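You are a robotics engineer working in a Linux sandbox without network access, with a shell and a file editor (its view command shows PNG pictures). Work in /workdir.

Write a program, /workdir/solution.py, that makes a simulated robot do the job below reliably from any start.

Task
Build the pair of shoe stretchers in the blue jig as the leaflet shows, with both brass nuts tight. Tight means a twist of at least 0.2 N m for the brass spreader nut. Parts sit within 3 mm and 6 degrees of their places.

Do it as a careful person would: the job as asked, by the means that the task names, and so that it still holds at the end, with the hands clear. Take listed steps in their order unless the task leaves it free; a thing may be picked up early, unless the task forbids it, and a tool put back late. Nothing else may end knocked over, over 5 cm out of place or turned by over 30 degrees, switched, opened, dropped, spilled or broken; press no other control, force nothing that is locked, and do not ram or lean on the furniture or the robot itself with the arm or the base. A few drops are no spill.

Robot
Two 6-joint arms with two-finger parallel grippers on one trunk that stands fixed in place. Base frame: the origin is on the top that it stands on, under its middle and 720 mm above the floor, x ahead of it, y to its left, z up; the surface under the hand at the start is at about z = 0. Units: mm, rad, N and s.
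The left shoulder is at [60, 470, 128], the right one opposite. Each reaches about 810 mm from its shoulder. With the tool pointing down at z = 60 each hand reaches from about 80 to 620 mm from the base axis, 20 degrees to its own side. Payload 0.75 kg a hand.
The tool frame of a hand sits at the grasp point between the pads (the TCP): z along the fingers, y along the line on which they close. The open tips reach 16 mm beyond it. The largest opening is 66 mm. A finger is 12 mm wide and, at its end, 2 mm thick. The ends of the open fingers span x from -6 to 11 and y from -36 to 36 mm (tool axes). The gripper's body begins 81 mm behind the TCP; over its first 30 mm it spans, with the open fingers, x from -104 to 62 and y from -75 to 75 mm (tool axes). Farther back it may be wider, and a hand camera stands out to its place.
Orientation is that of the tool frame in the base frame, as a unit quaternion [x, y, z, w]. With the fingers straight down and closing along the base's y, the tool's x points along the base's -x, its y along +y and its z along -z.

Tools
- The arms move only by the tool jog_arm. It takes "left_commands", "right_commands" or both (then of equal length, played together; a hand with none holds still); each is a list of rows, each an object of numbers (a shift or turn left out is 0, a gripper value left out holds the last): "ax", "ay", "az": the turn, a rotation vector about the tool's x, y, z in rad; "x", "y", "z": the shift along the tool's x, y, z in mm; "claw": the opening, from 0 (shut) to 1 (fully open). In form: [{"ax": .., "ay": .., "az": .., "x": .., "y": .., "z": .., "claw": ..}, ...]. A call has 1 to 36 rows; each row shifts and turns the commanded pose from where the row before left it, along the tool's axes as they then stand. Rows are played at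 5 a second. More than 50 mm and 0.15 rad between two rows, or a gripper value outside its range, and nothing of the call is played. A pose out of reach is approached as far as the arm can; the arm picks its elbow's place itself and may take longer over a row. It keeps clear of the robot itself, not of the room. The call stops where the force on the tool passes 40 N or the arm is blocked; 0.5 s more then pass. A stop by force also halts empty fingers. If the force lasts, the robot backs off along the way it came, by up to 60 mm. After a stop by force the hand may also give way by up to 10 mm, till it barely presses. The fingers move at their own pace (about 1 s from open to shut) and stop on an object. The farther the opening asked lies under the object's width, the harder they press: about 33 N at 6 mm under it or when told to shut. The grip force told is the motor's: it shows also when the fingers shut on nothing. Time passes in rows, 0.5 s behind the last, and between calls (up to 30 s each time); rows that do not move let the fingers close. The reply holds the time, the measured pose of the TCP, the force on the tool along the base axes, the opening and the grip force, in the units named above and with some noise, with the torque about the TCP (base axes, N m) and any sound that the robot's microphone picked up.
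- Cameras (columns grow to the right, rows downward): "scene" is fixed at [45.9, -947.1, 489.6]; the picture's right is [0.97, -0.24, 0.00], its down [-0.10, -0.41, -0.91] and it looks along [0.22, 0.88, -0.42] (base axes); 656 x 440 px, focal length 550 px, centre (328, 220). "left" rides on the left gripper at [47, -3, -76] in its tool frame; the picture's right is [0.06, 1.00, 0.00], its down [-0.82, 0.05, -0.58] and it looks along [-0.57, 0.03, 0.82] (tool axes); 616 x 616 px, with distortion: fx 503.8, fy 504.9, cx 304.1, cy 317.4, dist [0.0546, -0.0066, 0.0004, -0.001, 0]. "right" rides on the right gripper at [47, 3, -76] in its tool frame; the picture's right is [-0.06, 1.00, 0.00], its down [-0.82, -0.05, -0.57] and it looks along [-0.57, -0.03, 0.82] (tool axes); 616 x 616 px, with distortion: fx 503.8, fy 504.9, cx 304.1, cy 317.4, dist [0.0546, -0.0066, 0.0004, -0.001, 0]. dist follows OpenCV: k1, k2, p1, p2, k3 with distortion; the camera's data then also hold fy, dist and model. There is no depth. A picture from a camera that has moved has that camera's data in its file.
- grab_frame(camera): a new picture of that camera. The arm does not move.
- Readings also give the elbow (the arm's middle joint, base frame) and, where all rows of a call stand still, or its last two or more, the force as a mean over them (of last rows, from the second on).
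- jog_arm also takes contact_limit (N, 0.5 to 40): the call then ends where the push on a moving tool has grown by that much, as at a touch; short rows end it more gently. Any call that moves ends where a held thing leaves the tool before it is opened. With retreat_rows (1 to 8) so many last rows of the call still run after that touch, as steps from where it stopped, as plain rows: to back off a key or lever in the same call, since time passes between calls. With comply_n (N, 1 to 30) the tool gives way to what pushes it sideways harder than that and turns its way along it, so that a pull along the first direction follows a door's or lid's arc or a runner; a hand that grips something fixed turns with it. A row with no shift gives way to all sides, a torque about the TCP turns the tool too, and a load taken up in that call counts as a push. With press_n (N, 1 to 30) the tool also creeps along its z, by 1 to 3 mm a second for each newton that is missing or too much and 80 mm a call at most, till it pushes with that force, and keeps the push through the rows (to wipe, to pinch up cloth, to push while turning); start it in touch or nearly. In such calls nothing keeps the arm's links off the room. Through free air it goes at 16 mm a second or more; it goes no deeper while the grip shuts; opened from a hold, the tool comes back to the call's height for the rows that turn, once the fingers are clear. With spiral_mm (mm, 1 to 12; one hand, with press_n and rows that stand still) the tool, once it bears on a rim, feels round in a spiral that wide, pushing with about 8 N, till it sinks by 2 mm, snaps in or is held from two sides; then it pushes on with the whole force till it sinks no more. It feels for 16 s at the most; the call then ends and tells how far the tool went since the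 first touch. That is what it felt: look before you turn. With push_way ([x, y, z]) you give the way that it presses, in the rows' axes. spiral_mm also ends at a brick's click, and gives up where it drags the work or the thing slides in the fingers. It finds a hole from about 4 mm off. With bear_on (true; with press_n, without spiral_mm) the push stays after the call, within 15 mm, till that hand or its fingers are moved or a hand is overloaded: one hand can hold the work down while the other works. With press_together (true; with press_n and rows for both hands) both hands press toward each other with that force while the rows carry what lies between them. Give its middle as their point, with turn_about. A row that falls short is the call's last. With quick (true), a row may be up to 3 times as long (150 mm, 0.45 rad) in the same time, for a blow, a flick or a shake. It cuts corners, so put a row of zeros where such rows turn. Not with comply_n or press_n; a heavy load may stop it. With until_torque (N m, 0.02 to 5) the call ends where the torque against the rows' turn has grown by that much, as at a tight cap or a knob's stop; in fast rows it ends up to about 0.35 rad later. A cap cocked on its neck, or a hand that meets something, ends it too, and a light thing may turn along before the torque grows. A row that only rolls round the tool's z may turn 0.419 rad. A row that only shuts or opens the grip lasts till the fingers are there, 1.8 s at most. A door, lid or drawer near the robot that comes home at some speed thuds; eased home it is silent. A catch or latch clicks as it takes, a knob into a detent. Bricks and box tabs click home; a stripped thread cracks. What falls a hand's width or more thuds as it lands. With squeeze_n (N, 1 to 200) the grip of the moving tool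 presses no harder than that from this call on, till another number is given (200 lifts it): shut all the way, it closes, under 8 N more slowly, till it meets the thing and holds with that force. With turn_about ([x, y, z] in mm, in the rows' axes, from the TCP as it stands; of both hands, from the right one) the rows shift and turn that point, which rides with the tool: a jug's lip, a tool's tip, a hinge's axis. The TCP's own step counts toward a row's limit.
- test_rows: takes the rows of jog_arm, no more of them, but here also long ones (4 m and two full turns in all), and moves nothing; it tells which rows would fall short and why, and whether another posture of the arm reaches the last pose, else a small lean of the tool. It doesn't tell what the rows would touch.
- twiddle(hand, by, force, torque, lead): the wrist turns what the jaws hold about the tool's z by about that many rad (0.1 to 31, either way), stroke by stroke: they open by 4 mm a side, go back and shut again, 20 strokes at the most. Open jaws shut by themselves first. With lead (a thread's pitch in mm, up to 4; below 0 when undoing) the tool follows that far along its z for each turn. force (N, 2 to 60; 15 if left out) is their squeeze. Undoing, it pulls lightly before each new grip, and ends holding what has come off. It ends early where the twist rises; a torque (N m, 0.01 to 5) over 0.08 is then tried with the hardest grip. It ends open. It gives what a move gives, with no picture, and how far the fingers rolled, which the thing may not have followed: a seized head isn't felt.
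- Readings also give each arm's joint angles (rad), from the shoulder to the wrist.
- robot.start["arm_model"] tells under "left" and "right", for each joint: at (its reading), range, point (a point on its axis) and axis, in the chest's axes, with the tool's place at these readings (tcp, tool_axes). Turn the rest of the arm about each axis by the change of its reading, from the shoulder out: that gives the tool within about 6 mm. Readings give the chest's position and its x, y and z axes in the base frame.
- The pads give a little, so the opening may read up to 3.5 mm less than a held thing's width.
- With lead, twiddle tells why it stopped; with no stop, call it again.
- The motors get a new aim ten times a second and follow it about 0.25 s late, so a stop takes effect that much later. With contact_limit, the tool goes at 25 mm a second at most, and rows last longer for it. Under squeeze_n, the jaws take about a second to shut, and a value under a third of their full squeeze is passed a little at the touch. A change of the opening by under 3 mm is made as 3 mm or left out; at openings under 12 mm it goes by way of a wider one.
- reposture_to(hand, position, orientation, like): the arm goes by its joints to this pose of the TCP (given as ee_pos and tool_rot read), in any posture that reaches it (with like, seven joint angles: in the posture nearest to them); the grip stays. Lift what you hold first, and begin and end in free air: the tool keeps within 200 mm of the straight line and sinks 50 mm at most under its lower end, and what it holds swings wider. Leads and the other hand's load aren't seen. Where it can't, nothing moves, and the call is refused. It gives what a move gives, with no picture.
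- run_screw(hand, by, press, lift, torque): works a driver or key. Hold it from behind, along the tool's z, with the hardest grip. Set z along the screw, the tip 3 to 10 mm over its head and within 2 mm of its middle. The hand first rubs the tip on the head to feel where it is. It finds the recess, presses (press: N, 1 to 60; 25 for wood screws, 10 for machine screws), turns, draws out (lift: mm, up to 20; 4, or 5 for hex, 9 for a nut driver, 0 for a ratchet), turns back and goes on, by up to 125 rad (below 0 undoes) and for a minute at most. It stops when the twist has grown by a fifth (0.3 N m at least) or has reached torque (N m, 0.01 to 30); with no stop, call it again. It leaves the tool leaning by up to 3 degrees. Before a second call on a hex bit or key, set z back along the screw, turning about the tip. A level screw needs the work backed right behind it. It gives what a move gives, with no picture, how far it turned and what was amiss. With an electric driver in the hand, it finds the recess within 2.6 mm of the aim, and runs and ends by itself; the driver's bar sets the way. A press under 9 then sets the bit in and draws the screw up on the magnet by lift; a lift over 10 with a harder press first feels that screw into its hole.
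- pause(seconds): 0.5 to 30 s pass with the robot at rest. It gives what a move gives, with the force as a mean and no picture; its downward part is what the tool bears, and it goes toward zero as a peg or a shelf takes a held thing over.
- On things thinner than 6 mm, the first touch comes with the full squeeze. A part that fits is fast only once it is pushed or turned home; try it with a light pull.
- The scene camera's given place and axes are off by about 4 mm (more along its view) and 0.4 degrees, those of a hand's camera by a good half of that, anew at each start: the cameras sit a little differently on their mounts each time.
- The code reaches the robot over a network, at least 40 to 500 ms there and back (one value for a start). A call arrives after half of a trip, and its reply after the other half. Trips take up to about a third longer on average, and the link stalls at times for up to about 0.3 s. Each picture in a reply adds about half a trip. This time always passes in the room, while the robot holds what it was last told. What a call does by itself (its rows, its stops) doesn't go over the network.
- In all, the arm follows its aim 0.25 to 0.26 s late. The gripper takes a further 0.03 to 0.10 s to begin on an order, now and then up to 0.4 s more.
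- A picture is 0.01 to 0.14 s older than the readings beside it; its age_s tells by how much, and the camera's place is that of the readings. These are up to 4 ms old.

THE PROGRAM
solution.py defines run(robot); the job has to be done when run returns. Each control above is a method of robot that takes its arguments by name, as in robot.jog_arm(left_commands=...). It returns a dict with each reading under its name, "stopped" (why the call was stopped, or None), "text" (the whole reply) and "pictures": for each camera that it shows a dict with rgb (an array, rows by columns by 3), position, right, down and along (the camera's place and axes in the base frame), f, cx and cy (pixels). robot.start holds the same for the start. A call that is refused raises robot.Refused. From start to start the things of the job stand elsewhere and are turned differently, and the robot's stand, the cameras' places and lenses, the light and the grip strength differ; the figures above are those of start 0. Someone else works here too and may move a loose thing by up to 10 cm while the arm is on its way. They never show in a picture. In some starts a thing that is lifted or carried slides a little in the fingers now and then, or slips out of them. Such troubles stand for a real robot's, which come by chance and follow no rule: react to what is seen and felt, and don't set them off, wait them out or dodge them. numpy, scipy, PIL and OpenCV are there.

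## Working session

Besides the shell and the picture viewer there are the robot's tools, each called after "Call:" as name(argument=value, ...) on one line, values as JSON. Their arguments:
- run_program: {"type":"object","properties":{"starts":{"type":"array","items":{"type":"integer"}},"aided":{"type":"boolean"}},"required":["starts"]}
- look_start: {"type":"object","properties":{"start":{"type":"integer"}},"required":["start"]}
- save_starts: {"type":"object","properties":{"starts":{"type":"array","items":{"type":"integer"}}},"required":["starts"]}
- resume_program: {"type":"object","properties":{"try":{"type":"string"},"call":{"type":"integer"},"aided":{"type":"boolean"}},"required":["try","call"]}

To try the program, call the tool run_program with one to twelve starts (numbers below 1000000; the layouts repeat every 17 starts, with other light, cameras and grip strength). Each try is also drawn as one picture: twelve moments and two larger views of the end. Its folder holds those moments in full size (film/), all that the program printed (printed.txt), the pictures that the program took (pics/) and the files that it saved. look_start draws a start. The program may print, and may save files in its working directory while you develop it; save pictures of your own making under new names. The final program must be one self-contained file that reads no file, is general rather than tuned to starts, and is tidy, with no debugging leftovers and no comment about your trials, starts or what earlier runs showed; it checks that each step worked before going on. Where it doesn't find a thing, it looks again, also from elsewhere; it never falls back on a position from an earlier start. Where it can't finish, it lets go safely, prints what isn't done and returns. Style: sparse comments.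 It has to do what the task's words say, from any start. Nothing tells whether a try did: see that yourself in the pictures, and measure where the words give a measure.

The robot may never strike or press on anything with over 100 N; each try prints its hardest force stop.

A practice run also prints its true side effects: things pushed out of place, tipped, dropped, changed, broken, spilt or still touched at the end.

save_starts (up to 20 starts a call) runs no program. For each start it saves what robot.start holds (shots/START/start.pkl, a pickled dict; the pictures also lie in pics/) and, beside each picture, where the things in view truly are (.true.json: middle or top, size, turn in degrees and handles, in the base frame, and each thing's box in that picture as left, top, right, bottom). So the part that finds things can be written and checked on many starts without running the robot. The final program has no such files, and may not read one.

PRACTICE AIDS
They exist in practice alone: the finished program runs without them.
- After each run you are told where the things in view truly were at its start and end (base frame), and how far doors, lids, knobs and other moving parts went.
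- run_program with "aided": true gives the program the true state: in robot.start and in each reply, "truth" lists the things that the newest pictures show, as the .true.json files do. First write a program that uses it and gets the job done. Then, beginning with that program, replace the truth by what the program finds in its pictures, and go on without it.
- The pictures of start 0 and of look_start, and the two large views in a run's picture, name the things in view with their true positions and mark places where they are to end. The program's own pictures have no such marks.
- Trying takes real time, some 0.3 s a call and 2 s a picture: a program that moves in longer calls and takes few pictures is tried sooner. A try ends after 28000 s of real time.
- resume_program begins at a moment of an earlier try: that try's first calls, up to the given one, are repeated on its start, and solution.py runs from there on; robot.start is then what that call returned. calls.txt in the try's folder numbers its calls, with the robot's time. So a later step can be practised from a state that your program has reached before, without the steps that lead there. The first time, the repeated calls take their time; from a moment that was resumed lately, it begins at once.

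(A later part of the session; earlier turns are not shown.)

```bash
cd /workdir/my; cat src/d_vision.py src/e_parts.py
```

```text
# ---------------------------------------------------------------- pictures

@functools.lru_cache
def lens_maps(f, fy, cx, cy, distortion, size):
    given, ideal = (np.array([[f, 0, cx], [0, v, cy], [0, 0, 1]]) for v in (fy, f))
    return cv2.initUndistortRectifyMap(given, np.array(distortion, float), None, ideal, size, cv2.CV_32FC1)


def sample(image, pixels):
    pixels = pixels.astype(np.float32)
    return cv2.remap(image, pixels[..., 0], pixels[..., 1], cv2.INTER_LINEAR, borderMode=cv2.BORDER_REPLICATE)


class View:
    """A hand camera's picture, free of distortion, with the fingers masked out."""

    def __init__(self, arm, picture):
        self.focal, self.centre = picture['f'], np.array([picture['cx'], picture['cy']])
        self.size = picture['rgb'].shape[1::-1]
        maps = lens_maps(self.focal, picture['fy'], *self.centre, tuple(picture['dist']), self.size)
        self.image = cv2.GaussianBlur(cv2.remap(picture['rgb'], *maps, cv2.INTER_CUBIC), (0, 0), 0.7)
        self.arm, self.q, self.opening, self.sighting = arm, arm.joints_at(picture), arm.opening, None
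        self.update()

    def update(self):
        self.pose = self.arm.tool(self.q) @ self.arm.eye
        if self.sighting:
            _, camera, weight = self.sighting
            self.pose = self.pose @ exp6(VIEW_NOISE @ weight @ log6(inv(self.pose) @ camera))
        self.tool = self.pose @ inv(self.arm.eye)
        hidden = np.zeros(self.size[::-1], np.uint8)
        for finger in fingers(self.opening):
            cv2.fillConvexPoly(hidden, cv2.convexHull(self.project(apply(self.tool, finger)).astype(np.int32)), 1)
        doubt = np.sqrt(np.diag(self.arm.spread)[12:14].max())
        hidden = cv2.dilate(hidden, np.ones((int(9 + 10 * doubt),) * 2, np.uint8))
        self.free = np.pad(hidden[14:-14, 14:-14] == 0, 14)

    def project(self, points):
        local = (points - self.pose[:3, 3]) @ self.pose[:3, :3]
        return local[..., :2] / np.maximum(local[..., 2:], 5) * self.focal + self.centre

    def rays(self, pixels):
        flat = (pixels - self.centre) / self.focal
        return unit(np.concatenate([flat, np.ones_like(flat[..., :1])], -1)) @ self.pose[:3, :3].T

    def on_plane(self, pixels, height):
        rays = self.rays(pixels)
        return self.pose[:3, 3] + rays * (height - self.pose[2, 3]) / np.minimum(rays[..., 2:], -0.05)

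    def sees(self, points):
        cells = np.clip(np.round(self.project(points)), 0, np.array(self.size) - 1).astype(int)
        return self.free[cells[..., 1], cells[..., 0]] & ((points - self.pose[:3, 3]) @ self.pose[:3, 2] > 15)

    def blueness(self):
        light = np.log(self.image + np.float32(8))
        return cv2.GaussianBlur(light[..., 2] - light[..., 0], (0, 0), 1)

    def tones(self, points):
        """Redness, brightness and blueness where these points show."""
        light = np.log(sample(self.image, self.project(points)) + np.float32(4))
        return light - light[..., 1:2] * np.float32([1, 0, 1])

    def evidence(self, points, tint):
        """From -1 to 1, whether the points show in this tint; 0 where they are unseen or lost in glare."""
        tones = self.tones(points)
        red, bright, blue = np.moveaxis(tones - self.arm.mat, -1, 0)
        glare = np.clip((tones[..., 1] + np.maximum(tones[..., 0], 0) - np.log(236)) / 0.04, 0, 1)
        pale = np.minimum((blue + 0.11) / 0.04, (0.2 - red) / 0.04)
        grey = np.minimum(pale, (red - 0.035) / 0.02)
        white = np.minimum(pale, (bright - min(0.5, np.log(235) - self.arm.mat[1])) / 0.05)
        cedar = (red + 0.45 * blue - 0.185) / 0.04
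        value = {'cedar': cedar, 'steel': np.maximum(grey, white),
                 'brass': np.maximum((-blue - 1.3 * red - 0.14) / 0.06, white),
                 'black': np.maximum(np.minimum(grey, (-0.15 - bright) / 0.1), np.minimum((-1.1 - bright) / 0.2, -cedar)),
                 'table': np.minimum(np.minimum(red - 0.12, -0.1 - blue) / 0.02, -cedar)}[tint]
        lowest = -1 if tint == 'black' else glare - 1
        return (np.clip(value, lowest, 1) * (self.sees(points) & ~self.covered(points))).astype(np.float32)

    def cover(self, things, furniture):
        """Leave out what these shapes hide, and what lies beyond the table."""
        pixels = np.stack(np.meshgrid(*[np.arange(3.5, n, 8) for n in self.size]), -1)
        points = self.on_plane(pixels.reshape(-1, 2), 1)
        off = furniture.hides(self.pose[:3, 3], points) | (np.abs(points[:, 1]) > TABLE_EDGE) | (np.abs(points[:, 0]) > 370)
        self.known = cv2.resize(off.reshape(pixels.shape[:2]).astype(np.uint8), self.size)
        for shape, pose in things:
            if (apply(pose, shape.middle) - self.pose[:3, 3]) @ self.pose[:3, 2] > 0:
                for corners in shape.corners:
                    cv2.fillConvexPoly(self.known, cv2.convexHull(self.project(apply(pose, corners)).astype(np.int32)), 1)
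        self.known = cv2.dilate(self.known, np.ones((5, 5), np.uint8))

    def uncover(self, points, things):
        """Take in again those of these points that lie in front of the shapes."""
        points = points[self.unhidden(points, self.sees(points) & self.covered(points[None])[0], things)]
        for pixel, distance in zip(self.project(points), norm(points - self.pose[:3, 3])):
            cv2.circle(self.known, pixel.astype(int).tolist(), int(2 * self.focal / distance), 0, -1)

    def covered(self, points):
        return sample(self.known, self.project(points)) > 0

    def outline(self, shape, pose, blockers=(), step=4):
        """Visible points on the shape's edges, with their pixels and the edges' outward normals."""
        eye, edges = apply(inv(pose), self.pose[:3, 3]), shape.edges
        toward = unit(eye - edges[:, :3])
        front, other = (toward * edges[:, 6:9]).sum(1), (toward * edges[:, 9:12]).sum(1)
        edges = edges[(front * other < 0) | (edges[:, 12] > 0) & (np.minimum(front, other) > 0.15)]
        ends = apply(pose, edges[:, :6].reshape(-1, 3))
        near = self.sees(ends).reshape(-1, 2).any(1)
        if not near.any():
            return np.zeros((0, 3)), np.zeros((0, 2)), np.zeros((0, 2))
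        edges, (a, b) = edges[near], np.swapaxes(self.project(ends).reshape(-1, 2, 2)[near], 0, 1)
        length = norm(b - a) + 1e-9
        total = np.r_[0, np.cumsum(length)]
        along = np.arange(step / 2, total[-1], step)
        i = np.searchsorted(total, along) - 1
        t = ((along - total[i]) / length[i])[:, None]
        local = edges[i, :3] * (1 - t) + edges[i, 3:6] * t
        points = apply(pose, local)
        pixels, normals = self.project(points), (b - a)[i][:, ::-1] * [1, -1] / length[i, None]
        outward = self.project(apply(pose, local + 0.2 * (edges[i, 6:9] + edges[i, 9:12]))) - pixels
        normals *= np.where((outward * normals).sum(1) < 0, -1, 1)[:, None]
        shown = self.unhidden(points, self.sees(points) & ~shape.hides(eye, local), blockers)
        return points[shown], pixels[shown], normals[shown]

    def unhidden(self, points, shown, blockers):
        for blocker, place in blockers:
            back = inv(place)
            origin, ray = apply(back, self.pose[:3, 3]), unit(points - self.pose[:3, 3]) @ place[:3, :3]
            close = shown & (norm(np.cross(blocker.middle - origin, ray)) < blocker.radius)
            if close.any():
                shown[close] = ~blocker.hides(origin, apply(back, points[close]))
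        return shown

    def nearest_edges(self, pixels, normals, span, mask=None):
        """Offsets along the normals to the likeliest edge, and how distinct each is."""
        reach = np.arange(-int(span) - 2, int(span) + 3.0)
        line = pixels[:, None] + normals[:, None] * reach[:, None]
        aside = normals[:, None, ::-1] * [1.2, -1.2]
        profile = sum(sample(self.image if mask is None else mask, line + k * aside) / 3 for k in (-1, 0, 1))
        slope = (profile[:, 2:] - profile[:, :-2]) / 2
        slope = norm(slope) if mask is None else np.maximum(-slope, 0)
        peaks = (slope[:, 1:-1] >= slope[:, :-2]) & (slope[:, 1:-1] > slope[:, 2:])
        k = (peaks * np.sqrt(slope[:, 1:-1]) * np.exp(-1.5 * (reach[2:-2] / span) ** 2)).argmax(1)
        rows = np.arange(len(k))
        before, top, after = (slope[rows, k + i] for i in range(3))
        weight = peaks[rows, k] * np.clip(top / 3 - 0.4, 0, 1)
        offset = reach[k + 2] + 0.5 * (before - after) / np.minimum(before - 2 * top + after, -1e-6)
        return np.where(weight > 0, offset, 0), weight

    def nearest_holes(self, shape, pose, span):
        """The shape's open holes, the pixel offsets to the likeliest dark spot near each, and how distinct that is."""
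        for middle, normal, radius in shape.holes:
            point = apply(pose, middle)
            toward = self.pose[:3, 3] - point
            if unit(toward) @ pose[:3, :3] @ normal > 0.5 and self.sees(point + at(ring(0, 0, radius, 4), 0)).all():
                cell = radius * self.focal / norm(toward) / 4
                half = int(min(span / cell, 16))
                offsets = np.moveaxis(np.mgrid[-half - 12:half + 13, -half - 12:half + 13], 0, -1) * cell
                light = np.log(sample(self.image, self.project(point) + offsets)[..., 0] + np.float32(8))
                darkness = (cv2.GaussianBlur(light, (0, 0), 5) - cv2.GaussianBlur(light, (0, 0), 2.2))[12:-12, 12:-12]
                offsets = offsets[12:-12, 12:-12]
                best = np.unravel_index((darkness * np.exp(-0.7 * (norm(offsets) / span) ** 2)).argmax(), darkness.shape)
                yield point, offsets[best], np.clip(darkness[best] / 0.15 - 1, 0, 1)

    def pull(self, points, normals):
        """How far each point's pixel moves along its normal when the point moves."""
        local = (points - self.pose[:3, 3]) @ self.pose[:3, :3]
        depth = local[:, 2:]
        return np.c_[normals, -(normals * local[:, :2]).sum(1, keepdims=True) / depth] * self.focal / depth \
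            @ self.pose[:3, :3].T


def align(shape, pose, views, spans, prior, pivot=None, blockers=(), mask=None):
    """Move a shape onto the edges in the pictures. Gives its pose, the share of edges found and the information."""
    pivot = make(apply(pose, shape.middle)) if pivot is None else pivot
    start, total = inv(pivot) @ pose, np.eye(4)
    for span in spans:
        rows = []
        for view in views:
            points, pixels, normals = view.outline(shape, pose, blockers, 4 if span < 6 else 6)
            if len(points):
                found = np.c_[points, normals, np.column_stack(view.nearest_edges(pixels, normals, span, mask)), np.ones(len(points))]
                for point, offset, distinct in view.nearest_holes(shape, pose, 3 * span) if span > 4 else ():
                    found = np.vstack([found] + [[*point, *way, offset @ way, 150 * distinct, 4] for way in np.eye(2)])
                pull = view.pull(found[:, :3], found[:, 3:5]) @ pivot[:3, :3]
                rows.append(np.c_[pull, np.cross(apply(inv(pivot), found[:, :3]), pull), found[:, 5:]])
        if sum(map(len, rows)) < 12:
            return pose, 0.0, np.zeros((6, 6))
        rows = np.vstack(rows)
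        jacobian, offset, distinct = rows[:, :6] / rows[:, 8:], rows[:, 6] / rows[:, 8], rows[:, 7]
        step, scale, gone = np.zeros(6), max(span / 2, 0.6), log6(total)
        for _ in range(6):
            weighted = jacobian.T * distinct / (1 + ((offset - jacobian @ step) / scale) ** 2) ** 2 / (2 * scale) ** 2
            information = weighted @ jacobian
            step = np.linalg.solve(information + prior, weighted @ offset - prior @ gone)
            scale = max(scale * 0.75, span / 8, 0.6)
        total = exp6(step) @ total
        pose = pivot @ total @ start
    return pose, (distinct / (1 + (offset - jacobian @ step) ** 4)).mean(), information


def find_jig(view):
    """The pose of the blue rectangle that the picture shows, or None."""
    cells = np.stack(np.meshgrid(np.arange(20, 700, 4.0), np.arange(-400, 400, 4.0), indexing='ij'), -1)
    points = np.dstack([cells, np.full(cells.shape[:2], JIG_TOP)])
    seen = view.sees(points).astype(np.float32)
    blue = sample(view.blueness(), view.project(points)) * seen
    offsets = np.stack(np.meshgrid(*[np.arange(-216, 217, 4.0)] * 2, [0.0], indexing='ij'), -1)[:, :, 0]
    best = (0.12, None)
    for yaw in degrees(-30, 30, 3):
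        beyond = (np.abs(apply(turn(Z, -yaw), offsets)[..., :2]) - JIG_RIM.max(0)).max(-1)
        inner, outer = (beyond < 0).astype(np.float32), ((beyond > 0) & (beyond < 30)).astype(np.float32)
        (a, count), (b, rim) = ([cv2.filter2D(m, -1, k, borderType=0) for m in (blue, seen)] for k in (inner, outer))
        contrast = (a / (count + 1) - b / (rim + 1)) * (count > 0.6 * inner.sum()) * (rim > 0.4 * outer.sum())
        peak = np.unravel_index(contrast.argmax(), contrast.shape)
        if contrast[peak] > best[0]:
            best = (contrast[peak], shift(*cells[peak]) @ turn(Z, yaw))
    return best[1]


def calibrate(view, blockers):
    """Teach the arm what the bench's edges in this picture tell."""
    arm, pose = view.arm, np.eye(4)
    (spread,), (span,) = arm.doubt(*arm.camera_model(view.q[None]))
    prior = np.linalg.inv(spread * 4)
    if span > 12:
        blue, probes = view.blueness(), at(np.mgrid[-120:121:20, -240:241:20].reshape(2, -1).T, JIG_TOP)
        probes = probes[view.sees(probes)]
        on, off = np.abs(probes[:, 1]) < 90, np.abs(probes[:, 1]) > 120
        if min(on.sum(), off.sum()) < 12:
            return False
        values = sample(blue, view.project(probes)[None])[0]
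        level = (np.percentile(values[on], 60) + np.percentile(values[off], 65)) / 2
        mask = cv2.GaussianBlur(np.clip((blue - level) * 800 + 50, 0, 100), (0, 0), 1)
        pose = align(JIG, pose, [view], np.geomspace(min(span, 60), 6, 6), prior, view.pose, blockers, mask)[0]
    pivot = view.pose
    pose, score, information = align(BENCH, pose, [view], (min(span, 5), 3, 2.5), prior, pivot, blockers)
    if score < (0.75 if span > 8 else 0.55):
        return False
    arm.learn(view.q, inv(pose) @ pivot, information)
    view.sighting = arm.sightings[-1]
    view.update()
    probes = at(np.mgrid[-130:131:30, 125:400:30].reshape(2, -1).T * [1, arm.side], MAT)
    if view.sees(probes).any():
        arm.mat_tones.append(view.tones(probes[None])[0, view.sees(probes)])
        arm.mat = np.median(np.vstack(arm.mat_tones), 0)
    return True


# ---------------------------------------------------------------- finding the parts

class Kind:
    """A sort of part. Its holds are (closing axis, width, depths of the fingertips, {place: how little it is liked})."""

    def __init__(self, name, shape, tint, weight_at, seat, entry, holds, twins=np.eye(4)[None]):
        self.name, self.shape, self.tint, self.weight_at = name, shape, tint, np.array(weight_at, float)
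        self.seat, self.entry, self.holds, self.twins = seat, entry, holds, twins

    def grips(self):
        """Poses of the tool in the part's frame, with their widths and costs."""
        found = []
        for axis, width, depths, places in self.holds:
            along = X if axis[2] else -Z
            frame = make(rotation=np.column_stack([np.cross(axis, along), axis, along]))
            for (place, cost), depth, angle, flip in itertools.product(places.items(), depths, degrees(0, 345, 15), (0, np.pi)):
                grip = (make(place) @ frame @ turn(Y, angle) @ turn(Z, flip)
                        @ shift(0 if self is NUT else -PAD_MIDDLE, 0, depth - FINGERTIP))
                if hand_distance(apply(inv(grip), self.shape.surface), width) > -0.7:
                    found.append((grip, width, cost + 0.15 * (max(depths) - depth)))
        return tuple(map(np.array, zip(*found)))

    def stances(self):
        """The part's poses at rest on a level top, under its centre of mass, with the angle that would tip each."""
        points = self.shape.hull - self.weight_at
        planes = planes_of(points)
        found = []
        for plane in planes[np.argsort(-planes[:, 3])]:
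            down = plane[:3]
            if all(down @ pose[2, :3] > -0.9 for pose, _ in found):
                upright = make(rotation=Rotation.align_vectors([-Z], [down])[0].as_matrix())
                standing = apply(upright, points)
                foot = standing[standing[:, 2] < plane[3] + 0.2, :2]
                room = -ConvexHull(foot, qhull_options='QJ').equations[:, 2].max()
                if room > 0.5:
                    found.append((shift(z=-plane[3]) @ upright @ make(-self.weight_at), np.arctan2(room, -plane[3])))
        return found


class Part:
    def __init__(self, kind, pose):
        self.kind, self.shape, self.pose = kind, kind.shape, pose
        self.station, self.examined, self.tight, self.misses = None, False, False, 0

    @property
    def points(self):
        return apply(self.pose, self.shape.surface)

    @property
    def place(self):
        return apply(self.pose, self.shape.middle)


def toe_kind(name, hand):
    return Kind(name, toe_shape(hand), 'cedar', (44, 14 * hand, 14), shift(140, 10 * hand, 4), 26.3, [
        (Y, 32.8, (0, 3, 6), {(x, 16.4 * hand, 12): abs(x - 32) / 25 for x in (14, 18, 22, 32, 42, 52)}),
        (Z, 33.4, (0, 4), {(x, 9 * hand, 16.7): 0.5 for x in (14, 28, 42)})])


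SPINE = Kind('spine', spine_shape(), 'steel', (121, 0, 9), shift(-118.3, 0, POCKET_FLOOR), JIG_TOP - POCKET_FLOOR, [
    (Y, 23.8, (5, 8), {(x, 0, 15): (120 - x) / 10 for x in (104, 108, 112, 116, 120)})])
LEFT_TOE, RIGHT_TOE = toe_kind('left toe half', 1), toe_kind('right toe half', -1)
HEEL = Kind('heel block', heel_shape(), 'cedar', (-25, 0, 20), shift(50.1, 0, 4), 26.3, [
    (Y, 44.4, (2, 6), {(x, 0, z): abs(x + 22) / 20 + (z - 14) / 30 for x in (-12, -22, -30) for z in (14, 22)}),
    (X, 54.8, (2, 6), {(-27.4, 0, z): 1.5 for z in (14, 22)}),
    (Z, 42.0, (5,), {(x, y, 21): 0.5 for x in (-12, -24, -34) for y in (-8, 0, 8)})])
WEDGE = Kind('wedge', wedge_shape(), 'black', (0, 0, 16.8), shift(170, 0, 19.2), 37.6, [
    (X, 30.0, (3, 7), {(0, 0, 10): 0.2, (0, 0, 16): 0, (0, 0, 22): 0.3}),
    (Y, 39.8, (0, 2, 5), {(x, 0, 22.5): 0.4 for x in (-5, 0, 5)})], turn(Z, degrees(0, 180, 180)))
NUT = Kind('nut', nut_shape(), 'brass', (0, 0, 6), shift(170, 0, 46.1), 10.7, [
    (axis, 25.6, (1.5, 3), {(0, 0, 5.95): 0}) for axis in np.pad(ring(0, 0, 1, 12)[:6], ((0, 0), (0, 1)))],
    np.concatenate([turn(Z, degrees(0, 15, 15)) @ flip for flip in (np.eye(4), shift(z=11.9) @ turn(X, np.pi))]))
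KINDS = (SPINE, LEFT_TOE, RIGHT_TOE, HEEL, WEDGE, NUT)


def ground(points):
    x, y = np.abs(points[..., 0]), np.abs(points[..., 1])
    return np.where((x < 135) & (y < 105), JIG_TOP, np.where((x < 150) & (y < 420), MAT, TABLE))


def hover(shape, pose):
    points = apply(pose, shape.sparse)
    return (points[..., 2] - ground(points)).min(-1)


def silhouette(view, shape, pose, screen, cell, half):
    """What the shape hides of a square that lies in the xy plane of a screen's frame."""
    image, back = np.zeros((2 * half + 1,) * 2, np.float32), inv(screen)
    eye = apply(back, view.pose[:3, 3])
    for corners in shape.corners:
        rays = apply(back @ pose, corners) - eye
        flat = (eye[:2] - rays[:, :2] * eye[2] / np.minimum(rays[:, 2:], -1)) / cell + half
        cv2.fillConvexPoly(image, cv2.convexHull((flat[:, ::-1] * 16).astype(np.int32)), 1, shift=4)
    return image


def square(screen, cell, half):
    return apply(screen, np.dstack([*np.mgrid[-half:half + 1, -half:half + 1] * cell, np.zeros((2 * half + 1,) * 2)]))


def best_views(views, place, radius, count):
    """The pictures that show a place best, from different sides."""
    around = place + at(ring(0, 0, radius, 12), 0) * np.array([1, 0.4])[:, None, None]
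    ways = np.array([view.pose[:3, 3] - place for view in views]).reshape(-1, 3)
    shown = np.array([(view.sees(around) & ~view.covered(around)).mean() for view in views])
    worth, chosen = shown ** 2 * (shown > 0.3) * (unit(ways)[:, 2] > 0.5) / np.sqrt(norm(ways) + 100), []
    while len(chosen) < count and worth.any():
        i = worth.argmax()
        chosen.append(views[i])
        worth = worth * np.minimum(1, 0.3 + 2 * norm(unit(ways) - unit(ways[i])))
        worth[i] = 0
    return chosen


def overlap(kind, pose, views):
    """How well the shape's silhouette agrees with the area of its colour."""
    cell, inside, whole = kind.shape.radius / 45, 0.0, 1.0
    for view in views:
        screen = make(apply(pose, kind.shape.middle), view.pose[:3, :3]) @ DOWN
        evidence = view.evidence(square(screen, cell, 62), kind.tint)
        shade = silhouette(view, kind.shape, pose, screen, cell, 62)
        rim = cv2.dilate(shade, np.ones((int(10 / cell),) * 2)) - shade
        inside += (shade * np.maximum(evidence, 0)).sum()
        whole += (shade * np.abs(evidence) + rim * np.maximum(evidence, 0)).sum()
    return inside / whole


LOOSE, LEVEL = stiffness(8, 8, 5, 0.2, 0.2, 0.3), stiffness(8, 8, 0.1, 0.003, 0.003, 0.3)


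def refine(kind, pose, views, blockers, prior=LOOSE, spans=(8, 8, 5, 5, 3, 2.5), pivot=None):
    """The pose that fits the pictures, near a given one, and a score of up to 1 for it."""
    if kind is SPINE and prior is LOOSE:
        pose, spans = align(kind.shape, pose, views, spans[:-2], LEVEL, blockers=blockers)[0], spans[-3:]
    pose, share, _ = align(kind.shape, pose, views, spans, prior, pivot, blockers)
    return pose, (share + overlap(kind, pose, views)) / 2


def guesses(kind, place, views, attitudes, count):
    """The poses near a place whose silhouettes cover the part's colour best."""
    shape = kind.shape
    cell, half, reach = shape.radius / (36 if kind is SPINE else 18), 46 if kind is SPINE else 24, 26 if kind is SPINE else 12
    maps = [view.evidence(square(make(place), cell, half + reach), kind.tint) for view in views]
    poses = make(place) @ attitudes @ make(-shape.middle)
    poses[:, 2, 3] -= hover(shape, poses)
    poses[:, 2, 3] = np.maximum(poses[:, 2, 3], place[2] - 15 - apply(poses, shape.middle[None])[:, 0, 2] + poses[:, 2, 3])
    scores = []
    for pose in poses:
        match = sum(cv2.matchTemplate(evidence, silhouette(view, shape, pose, make(place), cell, half), cv2.TM_CCORR)
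                    for view, evidence in zip(views, maps))
        pose[:2, 3] += (np.array(np.unravel_index(match.argmax(), match.shape)) - reach) * cell
        scores.append(match.max() * cell ** 2)
    chosen = []
    for i in np.argsort(scores)[::-1]:
        if all(apart(kind, poses[i], other)[1] > 8 / shape.radius + 0.1 for _, other in chosen):
            chosen.append((scores[i], poses[i]))
            if len(chosen) == count:
                break
    return chosen


def apart(kind, a, b):
    """The distance and the angle between two poses of a part, up to its symmetry."""
    distance = norm(apply(a, kind.shape.middle) - apply(b, kind.shape.middle))
    if kind is NUT:
        return distance, np.arccos(min(abs(a[:3, 2] @ b[:3, 2]), 1))
    cosine = (np.einsum('ij,nij->n', b[:3, :3], (a @ kind.twins)[:, :3, :3]).max() - 1) / 2
    return distance, np.arccos(np.clip(cosine, -1, 1))


def identify(tint, place, views, blockers):
    """The part that best explains a patch of colour, with its score."""
    kinds = [kind for kind in KINDS if kind.tint == tint]
    views = best_views(views, place, kinds[0].shape.radius * 0.8, 4)
    random, best, found = np.random.default_rng(len(blockers)), (0.0, None), []
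    for stage in range(3 if views else 0):
        earlier, found = found, []
        for kind in kinds:
            if stage == 1:
                near = [pose for _, pose, other in earlier[:4] if other is kind]
                attitudes = [exp6(np.c_[np.zeros((100, 3)), random.normal(0, 0.03 if kind is SPINE else 0.22, (100, 3))]) @ pose
                             for pose in near]
            elif stage == 2 and kind is not SPINE:
                attitudes = [make(rotation=Rotation.random(1000, random).as_matrix())]
            else:
                attitudes = [turn(Z, degrees(0, 355, 5 if kind is SPINE else 10)) @ pose
                             for pose, _ in (kind.stances[:1] if kind is SPINE and stage == 0 else kind.stances[:6])]
            if attitudes:
                attitudes = make(rotation=np.concatenate(attitudes)[:, :3, :3])
                found += [(*guess, kind) for guess in guesses(kind, place, views[:3], attitudes, 4)]
        found.sort(key=lambda guess: -guess[0])
        for cover, pose, kind in found:
            if cover > max(0.8 * found[0][0], 100):
                pose, score = refine(kind, pose, views, blockers)
                score -= 0.02 * max(-hover(kind.shape, pose) - 1, 0)
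                best = max(best, (score, Part(kind, pose)), key=lambda option: option[0])
        if best[0] > GOOD[tint] or best[0] < POOR:
            break
    return best


GOOD, POOR, FAIR = {'cedar': 0.87, 'steel': 0.78, 'black': 0.8, 'brass': 0.83}, 0.5, 0.68


def discover(views, parts, furniture, places):
    """Add to the parts whatever else the pictures show over these places, given as a grid."""
    for tint in ('cedar', 'steel', 'black', 'brass'):
        tried, misses, changed = np.zeros(places.shape[:2], bool), 0, True
        while misses < 3:
            blockers = [(part.shape, part.pose) for part in parts]
            if changed:
                for view in views:
                    view.cover(blockers, furniture)
                maps = np.array([agreement(views, places + Z * height, tint) - height / 500 for height in HEIGHTS])
            level, *cell = np.unravel_index((maps * ~tried).argmax(), maps.shape)
            if (maps * ~tried).max() < 0.3:
                break
            place = places[tuple(cell)] + Z * HEIGHTS[level]
            score, part = identify(tint, place, views, blockers)
            changed = score > FAIR
            tried |= norm((places - place)[..., :2]) < (12 if changed else 30)
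            LOG(tint, place, round(maps[level, cell[0], cell[1]], 2), round(score, 2), part and part.kind.name)
            if changed:
                parts.append(part)
            else:
                misses += 1


def agreement(views, points, tint):
    """How far all pictures agree that there is something of this tint at each point."""
    votes = np.array([view.evidence(points, tint) for view in views])
    agreed = np.where(votes > 0, votes, 2 * votes).sum(0) / (np.abs(votes).sum(0) + 0.4)
    return cv2.GaussianBlur(np.maximum(agreed, 0), (0, 0), {'brass': 1.3, 'black': 1.7}.get(tint, 2.5))


HEIGHTS = (7, 20, 35, 50)
```

```bash
cd /workdir/my; cat src/f_cell.py src/g_plan.py
```

```text
# ---------------------------------------------------------------- moving among things

HAND_PLANES = [planes_of(points) for points in HAND_BODY]
FINGER_PLANES = planes_of(FINGER)
HAND_POINTS = np.vstack([skin(points, 16.0) for points in HAND_BODY])
FINGER_POINTS = skin(FINGER, 7.0)


def hand_distance(points, opening):
    """How far points, given in the tool's frame, keep from the hand."""
    points = points[(np.abs(points - [-23, 0, -107]) < [115, 106, 153]).all(1)]
    if not len(points):
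        return 30.0
    folded = np.c_[points[:, 0], np.abs(points[:, 1]) - opening / 2, points[:, 2]]
    upper = points[points[:, 2] < -33]
    return min([30.0, outside(FINGER_PLANES, folded).min()]
               + [outside(planes, upper).min() for planes in HAND_PLANES if len(upper)])


class Cell:
    """The two arms and what is known of the things around them."""

    def __init__(self, robot):
        self.arms = [Arm(robot, 'left'), Arm(robot, 'right')]
        self.parts, self.fixtures, self.ceiling = [], [], 110.0
        self.random = np.random.default_rng(0)
        for arm in self.arms:
            arm.follow([self.rest(arm)], MAX_OPENING)

    @staticmethod
    def rest(arm):
        return inverse(shift(230, -arm.side * 150, 90) @ DOWN, arm.side)

    def furnish(self, low=-280, high=280):
        """Set up the things that stand fast, with the leaflet between these y."""
        base = self.arms[0].root @ make(-self.arms[0].shoulder)
        solids = [apply(base, at(ring(0, 0, 55), -10, 70)), apply(base, at(ring(0, 0, 35), 0, 500)),
                  np.vstack([at(box(166, 420, low, high), 0), at(box(350, 420, low, high), 280)])]
        for arm in self.arms:
            solids += [apply(arm.root, at(ring(0, 0, 90), -128, 60)), apply(arm.root, at(ring(0, 0, 116), -138, -106))]
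        self.furniture = Shape()
        for points in solids:
            self.furniture.solid(points, drawn=False)
        self.fixtures = [planes_of(BOARD), planes_of(JIG.hull), *self.furniture.solids]

    def find_leaflet(self, views):
        """Narrow the leaflet's place down to where no bare table shows."""
        y = np.arange(-300, 301, 5.0)
        points = np.stack(np.meshgrid((200, 210, 220, 230), y, 0.0), -1)[:, :, 0]
        for view in views:
            view.cover((), Shape())
        bare = (np.array([view.evidence(points, 'table') for view in views]) > 0).all(2).any(0)
        middles = y[np.abs(y) <= 75]
        clash = (np.abs(y - middles[:, None]) < 205) @ bare.astype(int)
        middles = middles[clash <= clash.min() + 1]
        self.furnish(middles.min() - 215, middles.max() + 215)

    def others(self, but=None):
        return [part for part in self.parts if part is not but]

    def blockers(self, but=None):
        return [(part.shape, part.pose) for part in self.others(but)]

    def clearance(self, tool, opening, load=None, ignore=None):
        """The least gap between the hand, with a load whose pose is given in the tool's frame, and its surroundings."""
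        mine = [FINGER_POINTS + Y * opening / 2, (FINGER_POINTS + Y * opening / 2) * [1, -1, 1], HAND_POINTS]
        if load:
            mine.append(apply(load.pose, load.shape.sparse))
        mine = apply(tool, np.vstack(mine))
        gap = mine[:, 2].min() - self.ceiling
        low, high = mine.min(0), mine.max(0)
        for planes in self.fixtures:
            if ((np.where(planes[:, :3] > 0, low, high) * planes[:, :3]).sum(1) + planes[:, 3]).max() < 30:
                gap = min(gap, outside(planes, mine).min())
        near = np.vstack([PEGS.surface] + [part.points for part in self.others(ignore)
                                           if (np.abs(part.place - (low + high) / 2) < (high - low) / 2 + part.shape.radius + 30).all()])
        near = apply(inv(tool), near[((near > low - 30) & (near < high + 30)).all(1)])
        gap = min(gap, hand_distance(near, opening))
        if load and len(near):
            near = apply(inv(load.pose), near)
            near = near[norm(near - load.shape.middle) < load.shape.radius + 30]
            if len(near):
                gap = min(gap, outside(load.shape.envelope, near).min())
        return gap

    def travel(self, arm, goal, opening=None):
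        """Go to joint readings by the lowest arch that keeps clear of everything."""
        span, width = goal - arm.aim, max(arm.opening, opening or 0)
        count = int(max(norm(arm.tool(goal)[:3, 3] - arm.tool()[:3, 3]) / 40, np.abs(span).max() / 0.13)) + 2
        wanted = min(16 if arm.load else 28, *(self.clearance(arm.tool(q), width, arm.load) - 2 for q in (arm.q, goal)))
        best = (-np.inf, None)
        for lift, steep in ((0, 0), (.07, 0), (.15, 0), (.07, 1), (.15, 1), (.28, 0), (.28, 1), (.45, 1)):
            t = np.linspace(0, 1, count + 1)
            arch = np.minimum(1, 4 * np.minimum(t, 1 - t))
            if steep:
                t, arch = np.r_[0, 0, t, 1, 1], np.r_[0, .5, np.ones(count + 1), .5, 0]
            path = arm.aim + t[:, None] * span + arch[:, None] * lift * np.array([0, -1, 0, 0, 0.7, 0])
            path[1:-1] = np.clip(path[1:-1], LOWEST, HIGHEST)
            gap = np.inf
            for tool in arm.tool(np.vstack([path[1:-1], (path[1:] + path[:-1]) / 2])):
                gap = min(gap, self.clearance(tool, width, arm.load))
                if gap <= best[0]:
                    break
            best = max(best, (gap, path), key=lambda option: option[0])
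            if gap >= wanted:
                break
        if best[0] < min(wanted, 3) - 3:
            raise Trouble(f'the {arm.name} arm finds no free way')
        arm.follow([*best[1][1:], goal], opening)

    def use(self, arm):
        other = self.arms[arm is self.arms[0]]
        if np.abs(other.q - self.rest(other)).max() > 0.1:
            self.travel(other, self.rest(other))

    def snap(self, arm):
        view = View(arm, arm.picture())
        held = [(arm.load.shape, view.tool @ arm.load.pose)] if arm.load else []
        calibrate(view, self.blockers() + held)
        return view

    def viewpoints(self, arm, targets, distances, pitches=degrees(-10, 35, 15)):
        """Joint readings and camera poses from which the arm can look straight at the targets."""
        facing = (turn(Z, degrees(0, 340, 20))[:, None] @ turn(Y, pitches) @ DOWN).reshape(-1, 4, 4)
        facing = facing @ make(rotation=arm.eye[:3, :3])
        cameras = np.concatenate([make(target) @ facing @ shift(z=-d) for target in targets for d in distances])
        q, margin = arm.solve(cameras @ inv(arm.eye))
        return q[margin > 0], cameras[margin > 0]

    def visit(self, arm, q, cost, gap=20):
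        """Take a picture from the cheapest free one of these joint readings. Gives it with its index."""
        self.use(arm)
        for i in np.argsort(cost)[:150]:
            if np.isfinite(cost[i]) and self.clearance(arm.tool(q[i]), MAX_OPENING) > gap:
                self.travel(arm, q[i], MAX_OPENING)
                return self.snap(arm), i
        raise Trouble(f'the {arm.name} arm finds no place to look from')

    def learn_arm(self, arm):
        probe = View(arm, arm.first)
        for distance, x in itertools.product((390, 430), (330, 260, 400)):
            q, cameras = self.viewpoints(arm, [(x, 0, JIG_TOP)], [distance], degrees(-10, 30, 5))
            rim = at(skin(at(JIG_RIM, 0, 1), 20)[:, :2] * 1.15, JIG_TOP) + X * x
            shown = np.array([probe.sees(rim).mean() for probe.pose in cameras])
            self.use(arm)
            arm.follow([q[np.argmax(shown - cameras[:, 2, 2] - 0.03 * norm(q - arm.q))]] * 2)
            view = View(arm, arm.picture())
            jig = find_jig(view)
            if jig is not None:
                arm.base = inv(jig) @ arm.base
                view.update()
                if calibrate(view, ()):
                    break
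                arm.base = make(arm.shoulder)
        else:
            raise Trouble('the jig is not to be seen')
        q, cameras = self.viewpoints(arm, [(x, arm.side * 25, JIG_TOP) for x in (-50, 40)], (230, 280, 340))
        jacobians, rim = arm.camera_model(q)[1], skin(at(JIG_RIM, JIG_TOP - 1, JIG_TOP), 20)
        rim = rim[(np.abs(rim[:, :2]) > JIG_RIM.max(0) - 10).any(1)]
        shown = np.array([probe.sees(rim).mean() for probe.pose in cameras])
        fixed = 20 * np.maximum(0.4 - shown, 0) + 0.3 * np.maximum(-arm.side * cameras[:, 1, 3] - 50, 0)
        for _ in range(16):
            spread, span = arm.doubt(cameras, jacobians)
            news = np.linalg.slogdet(np.linalg.inv(VIEW_NOISE) @ spread)[1]
            risk = np.maximum(span - 45 * shown, 0) * (span > 10)
            fixed[self.visit(arm, q, fixed + 0.5 * risk + 0.5 * norm((q - arm.q) * TRAVEL) - news)[1]] = np.inf
            if len(arm.sightings) >= 9:
                return
        raise Trouble(f'the {arm.name} camera does not make out the jig')

    def survey(self, arm):
        """Pictures that show every place on the arm's side of the table twice."""
        grid = np.mgrid[-290:231:40, -20:521:40].reshape(2, -1).T * [1, arm.side] + self.random.uniform(-15, 15, 2)
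        places = at(grid, 20)
        blocked = np.array([outside(planes, places) < 10 for planes in self.furniture.solids])
        places = places[~blocked.any(0) | (places[:, 0] > 150) & (np.abs(places[:, 1]) > 170)]
        q, cameras = self.viewpoints(arm, places[self.random.permutation(len(places))[:70]], (310,), degrees(10, 35, 12))
        probe, shown = View(arm, arm.first), []
        around = places[:, None] + at(ring(0, 0, 45, 6), 0)
        for probe.pose in cameras:
            shown.append(probe.sees(around).all(1) & (unit(probe.pose[:3, 3] - places)[:, 2] > 0.75))
        shown, views = np.array(shown), []
        need = 2.0 * shown.any(0)
        while len(views) < 14 and (shown @ need).max() > 5:
            view, i = self.visit(arm, q, -(shown @ need) / (4 + norm((q - arm.q) * TRAVEL)))
            views.append(view)
            need = np.where(shown[i], (need > 1) * 0.5, need)
            shown[norm(cameras[:, :3, 3] - cameras[i, :3, 3]) < 50] = False
        return views


# ---------------------------------------------------------------- choosing grips

REGRIP = 6.0


def grip_room(cell, part, pose, grip, width):
    """The gap that the fingers have on their way to a grip, and the opening that gives it."""
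    tool, options = pose @ grip, []
    tools = make(np.outer((0, 8, 20, 45), way_in(tool))) @ tool
    own = apply(inv(tools) @ pose, part.shape.surface).reshape(-1, 3)
    for opening in np.minimum(width + np.array([6, 10, 18]), MAX_OPENING):
        inner = hand_distance(own, opening)
        gap = min(inner, *(cell.clearance(t, opening, ignore=part) for t in tools))
        options.append((gap + 0.1 * inner, gap, opening))
        if gap < inner - 0.5 and gap < options[0][1] - 0.3 or gap < 0 < inner:
            break
    return max(options)[1:]


def strain(cell, poses, grips, widths):
    """For each pose of a part, arm and grip, how awkward the arm's posture is."""
    cost = np.full((len(poses), 2, len(grips)), np.inf, np.float32)
    upward = np.einsum('nj,gjk->ngk', poses[:, 2, :3], grips[:, :3, :3])
    n, g = np.nonzero((upward[..., 2] < -0.55) & (np.abs(upward[..., 1]) < 0.62))
    tools = poses[n] @ grips[g]
    lowest = (tools[:, 2, :3] @ np.vstack([FINGER, FINGER * [1, -1, 1], *HAND_BODY]).T).min(1) + tools[:, 2, 3]
    fine = lowest > ground(poses[n, :3, 3]).clip(max=MAT) - 11
    n, g, tools = n[fine], g[fine], tools[fine]
    for a, arm in enumerate(cell.arms):
        margin = np.minimum(arm.solve(tools)[1], arm.solve(shift(z=60) @ tools)[1] + 0.05)
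        cost[n, a, g] = np.where(margin > 0.05, 2 * np.arccos(-tools[:, 2, 2].clip(-1, 1)) ** 2
                                 + 40 * np.maximum(0.3 - margin, 0) ** 2, np.inf)
    return cost


def rests(cell, part):
    """Poses in which the part could be put down on level, free ground, with a cost for each."""
    origin, cell_size = np.array([-320, -500]), 4
    places = np.moveaxis(np.mgrid[-320:165:cell_size, -500:501:cell_size], 0, -1).astype(float)
    level = ground(places)
    points = np.dstack([places, level + 5])
    free = (cv2.morphologyEx(level, cv2.MORPH_GRADIENT, np.ones((3, 3))) == 0) & (level < JIG_TOP)
    for planes in cell.furniture.solids:
        free &= outside(planes, points) > 0
    cells = ((np.vstack([PEGS.surface] + [other.points for other in cell.others(part)])[:, :2] - origin) / cell_size).round()
    free[tuple(np.clip(cells, 0, np.array(free.shape) - 1).astype(int).T)] = False
    space = cv2.distanceTransform(np.pad(free[1:-1, 1:-1], 1).astype(np.uint8), cv2.DIST_L2, 5) * cell_size
    worth, spots = np.minimum(space, 80), []
    for y in (0, 0, 0, 220, 220, -220, -220):
        best = np.unravel_index((worth - 0.25 * np.abs(places[..., 1] - y)).argmax(), space.shape)
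        spots.append([*places[best], level[best]])
        worth = np.where(norm(places - places[best]) < 60, -100, worth)
    stances = np.array([pose for pose, tipping in part.kind.stances if tipping > 0.3])
    yaws = turn(Z, degrees(0, 15, 15) if part.kind is NUT else degrees(0, 330, 30))
    poses = (make(spots)[:, None, None] @ yaws[:, None] @ stances).reshape(-1, 4, 4)
    cells = ((apply(poses, part.shape.sparse)[..., :2] - origin) / cell_size).round()
    cells = np.clip(cells, 0, np.array(free.shape) - 1).astype(int)
    room = space[cells[..., 0], cells[..., 1]].min(1)
    cost = np.maximum(35 - room, 0) / 15 + norm(poses[:, :2, 3] - part.place[:2]) / 1000
    return poses[room > 8], cost[room > 8]


def plan(cell, part, goals, holder=None):
    """The cheapest chain of picks and put-downs that takes a part to one of the goals.

    Gives its cost and its first move: the arm, the grip with its width, the opening before the pick, the pose to
    put the part in (None for a goal) and the opening after that.
    """
    grips, widths, dislike = part.kind.grips
    if holder:
        grips, widths, dislike = np.r_[inv(holder.load.pose)[None], grips], np.r_[holder.width, widths], np.r_[0, dislike]
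    spare, spare_cost = rests(cell, part)
    poses = np.concatenate([part.pose[None], goals, spare])
    first = 1 + len(goals)
    cost = strain(cell, poses, grips, widths) + dislike.astype(np.float32)
    if holder:
        cost[0] = np.inf
        cost[0, cell.arms.index(holder), 0] = 0
        if part.misses >= 5:
            cost[1:first, :, 0] = np.inf
    if part.kind is NUT:
        off_axis = np.maximum(norm(apply(inv(grips), part.shape.middle[None])[:, 0, :2]) / 2.5, norm(grips[:, :2, 2]) / 0.1)
        cost[1:first, :, off_axis > 1] = np.inf
    cost[1:first] += 4 * np.maximum(np.arccos(-(goals[:, None] @ grips)[..., 2, 2].clip(-1, 1)) - 0.3, 0)[:, None]
    openings = {(0, 0): None} if holder else {}
    while True:
        best, onward = cost[1:first].min(0), np.zeros(cost.shape[1:], int) - 1
        layers = []
        for _ in range(4):
            layers.append((best, onward))
            via = (cost[first:] + best).reshape(len(spare), -1)
            through = cost[first:] + (via.min(1, initial=np.inf) + spare_cost + REGRIP).astype(np.float32)[:, None, None]
            if (cost[0] + best).min() < through.min(initial=np.inf) + cost[0].min():
                break
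            better = through.min(0, initial=np.inf) < best
            best, onward = np.where(better, through.min(0), best), np.where(better, through.argmin(0), -1)
        total, chain, node = (cost[0] + layers[-1][0]).min(), [], 0
        if not np.isfinite(total):
            raise Trouble(f'no grip takes the {part.kind.name} to its place')
        while node == 0 or node >= first:
            best, onward = layers.pop()
            a, g = np.unravel_index((cost[node] + best).argmin(), best.shape)
            while onward[a, g] < 0 and layers:
                onward = layers.pop()[1]
            chain.append((node, a, g))
            node = first + onward[a, g] if onward[a, g] >= 0 else 1 + cost[1:first, a, g].argmin()
            chain.append((node, a, g))
        unchecked = {(node, g) for node, _, g in chain} - set(openings)
        if not unchecked:
            (_, a, g), (node, _, _) = chain[:2]
            LOG('plan', part.kind.name, round(float(total), 1), len(openings), [(int(n), int(a), int(g)) for n, a, g in chain])
            return Move(total, cell.arms[a], grips[g], widths[g], openings[0, g], poses[node], node < first, openings[node, g])
        for node, g in unchecked:
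            gap, openings[node, g] = grip_room(cell, part, poses[node], grips[g], widths[g])
            cost[node, :, g] += 0.25 * max(5 - gap, 0) ** 2 if gap > (0 if holder and g == 0 else 1.2) else np.inf


Move = collections.namedtuple('Move', 'cost arm grip width before pose final after')
```

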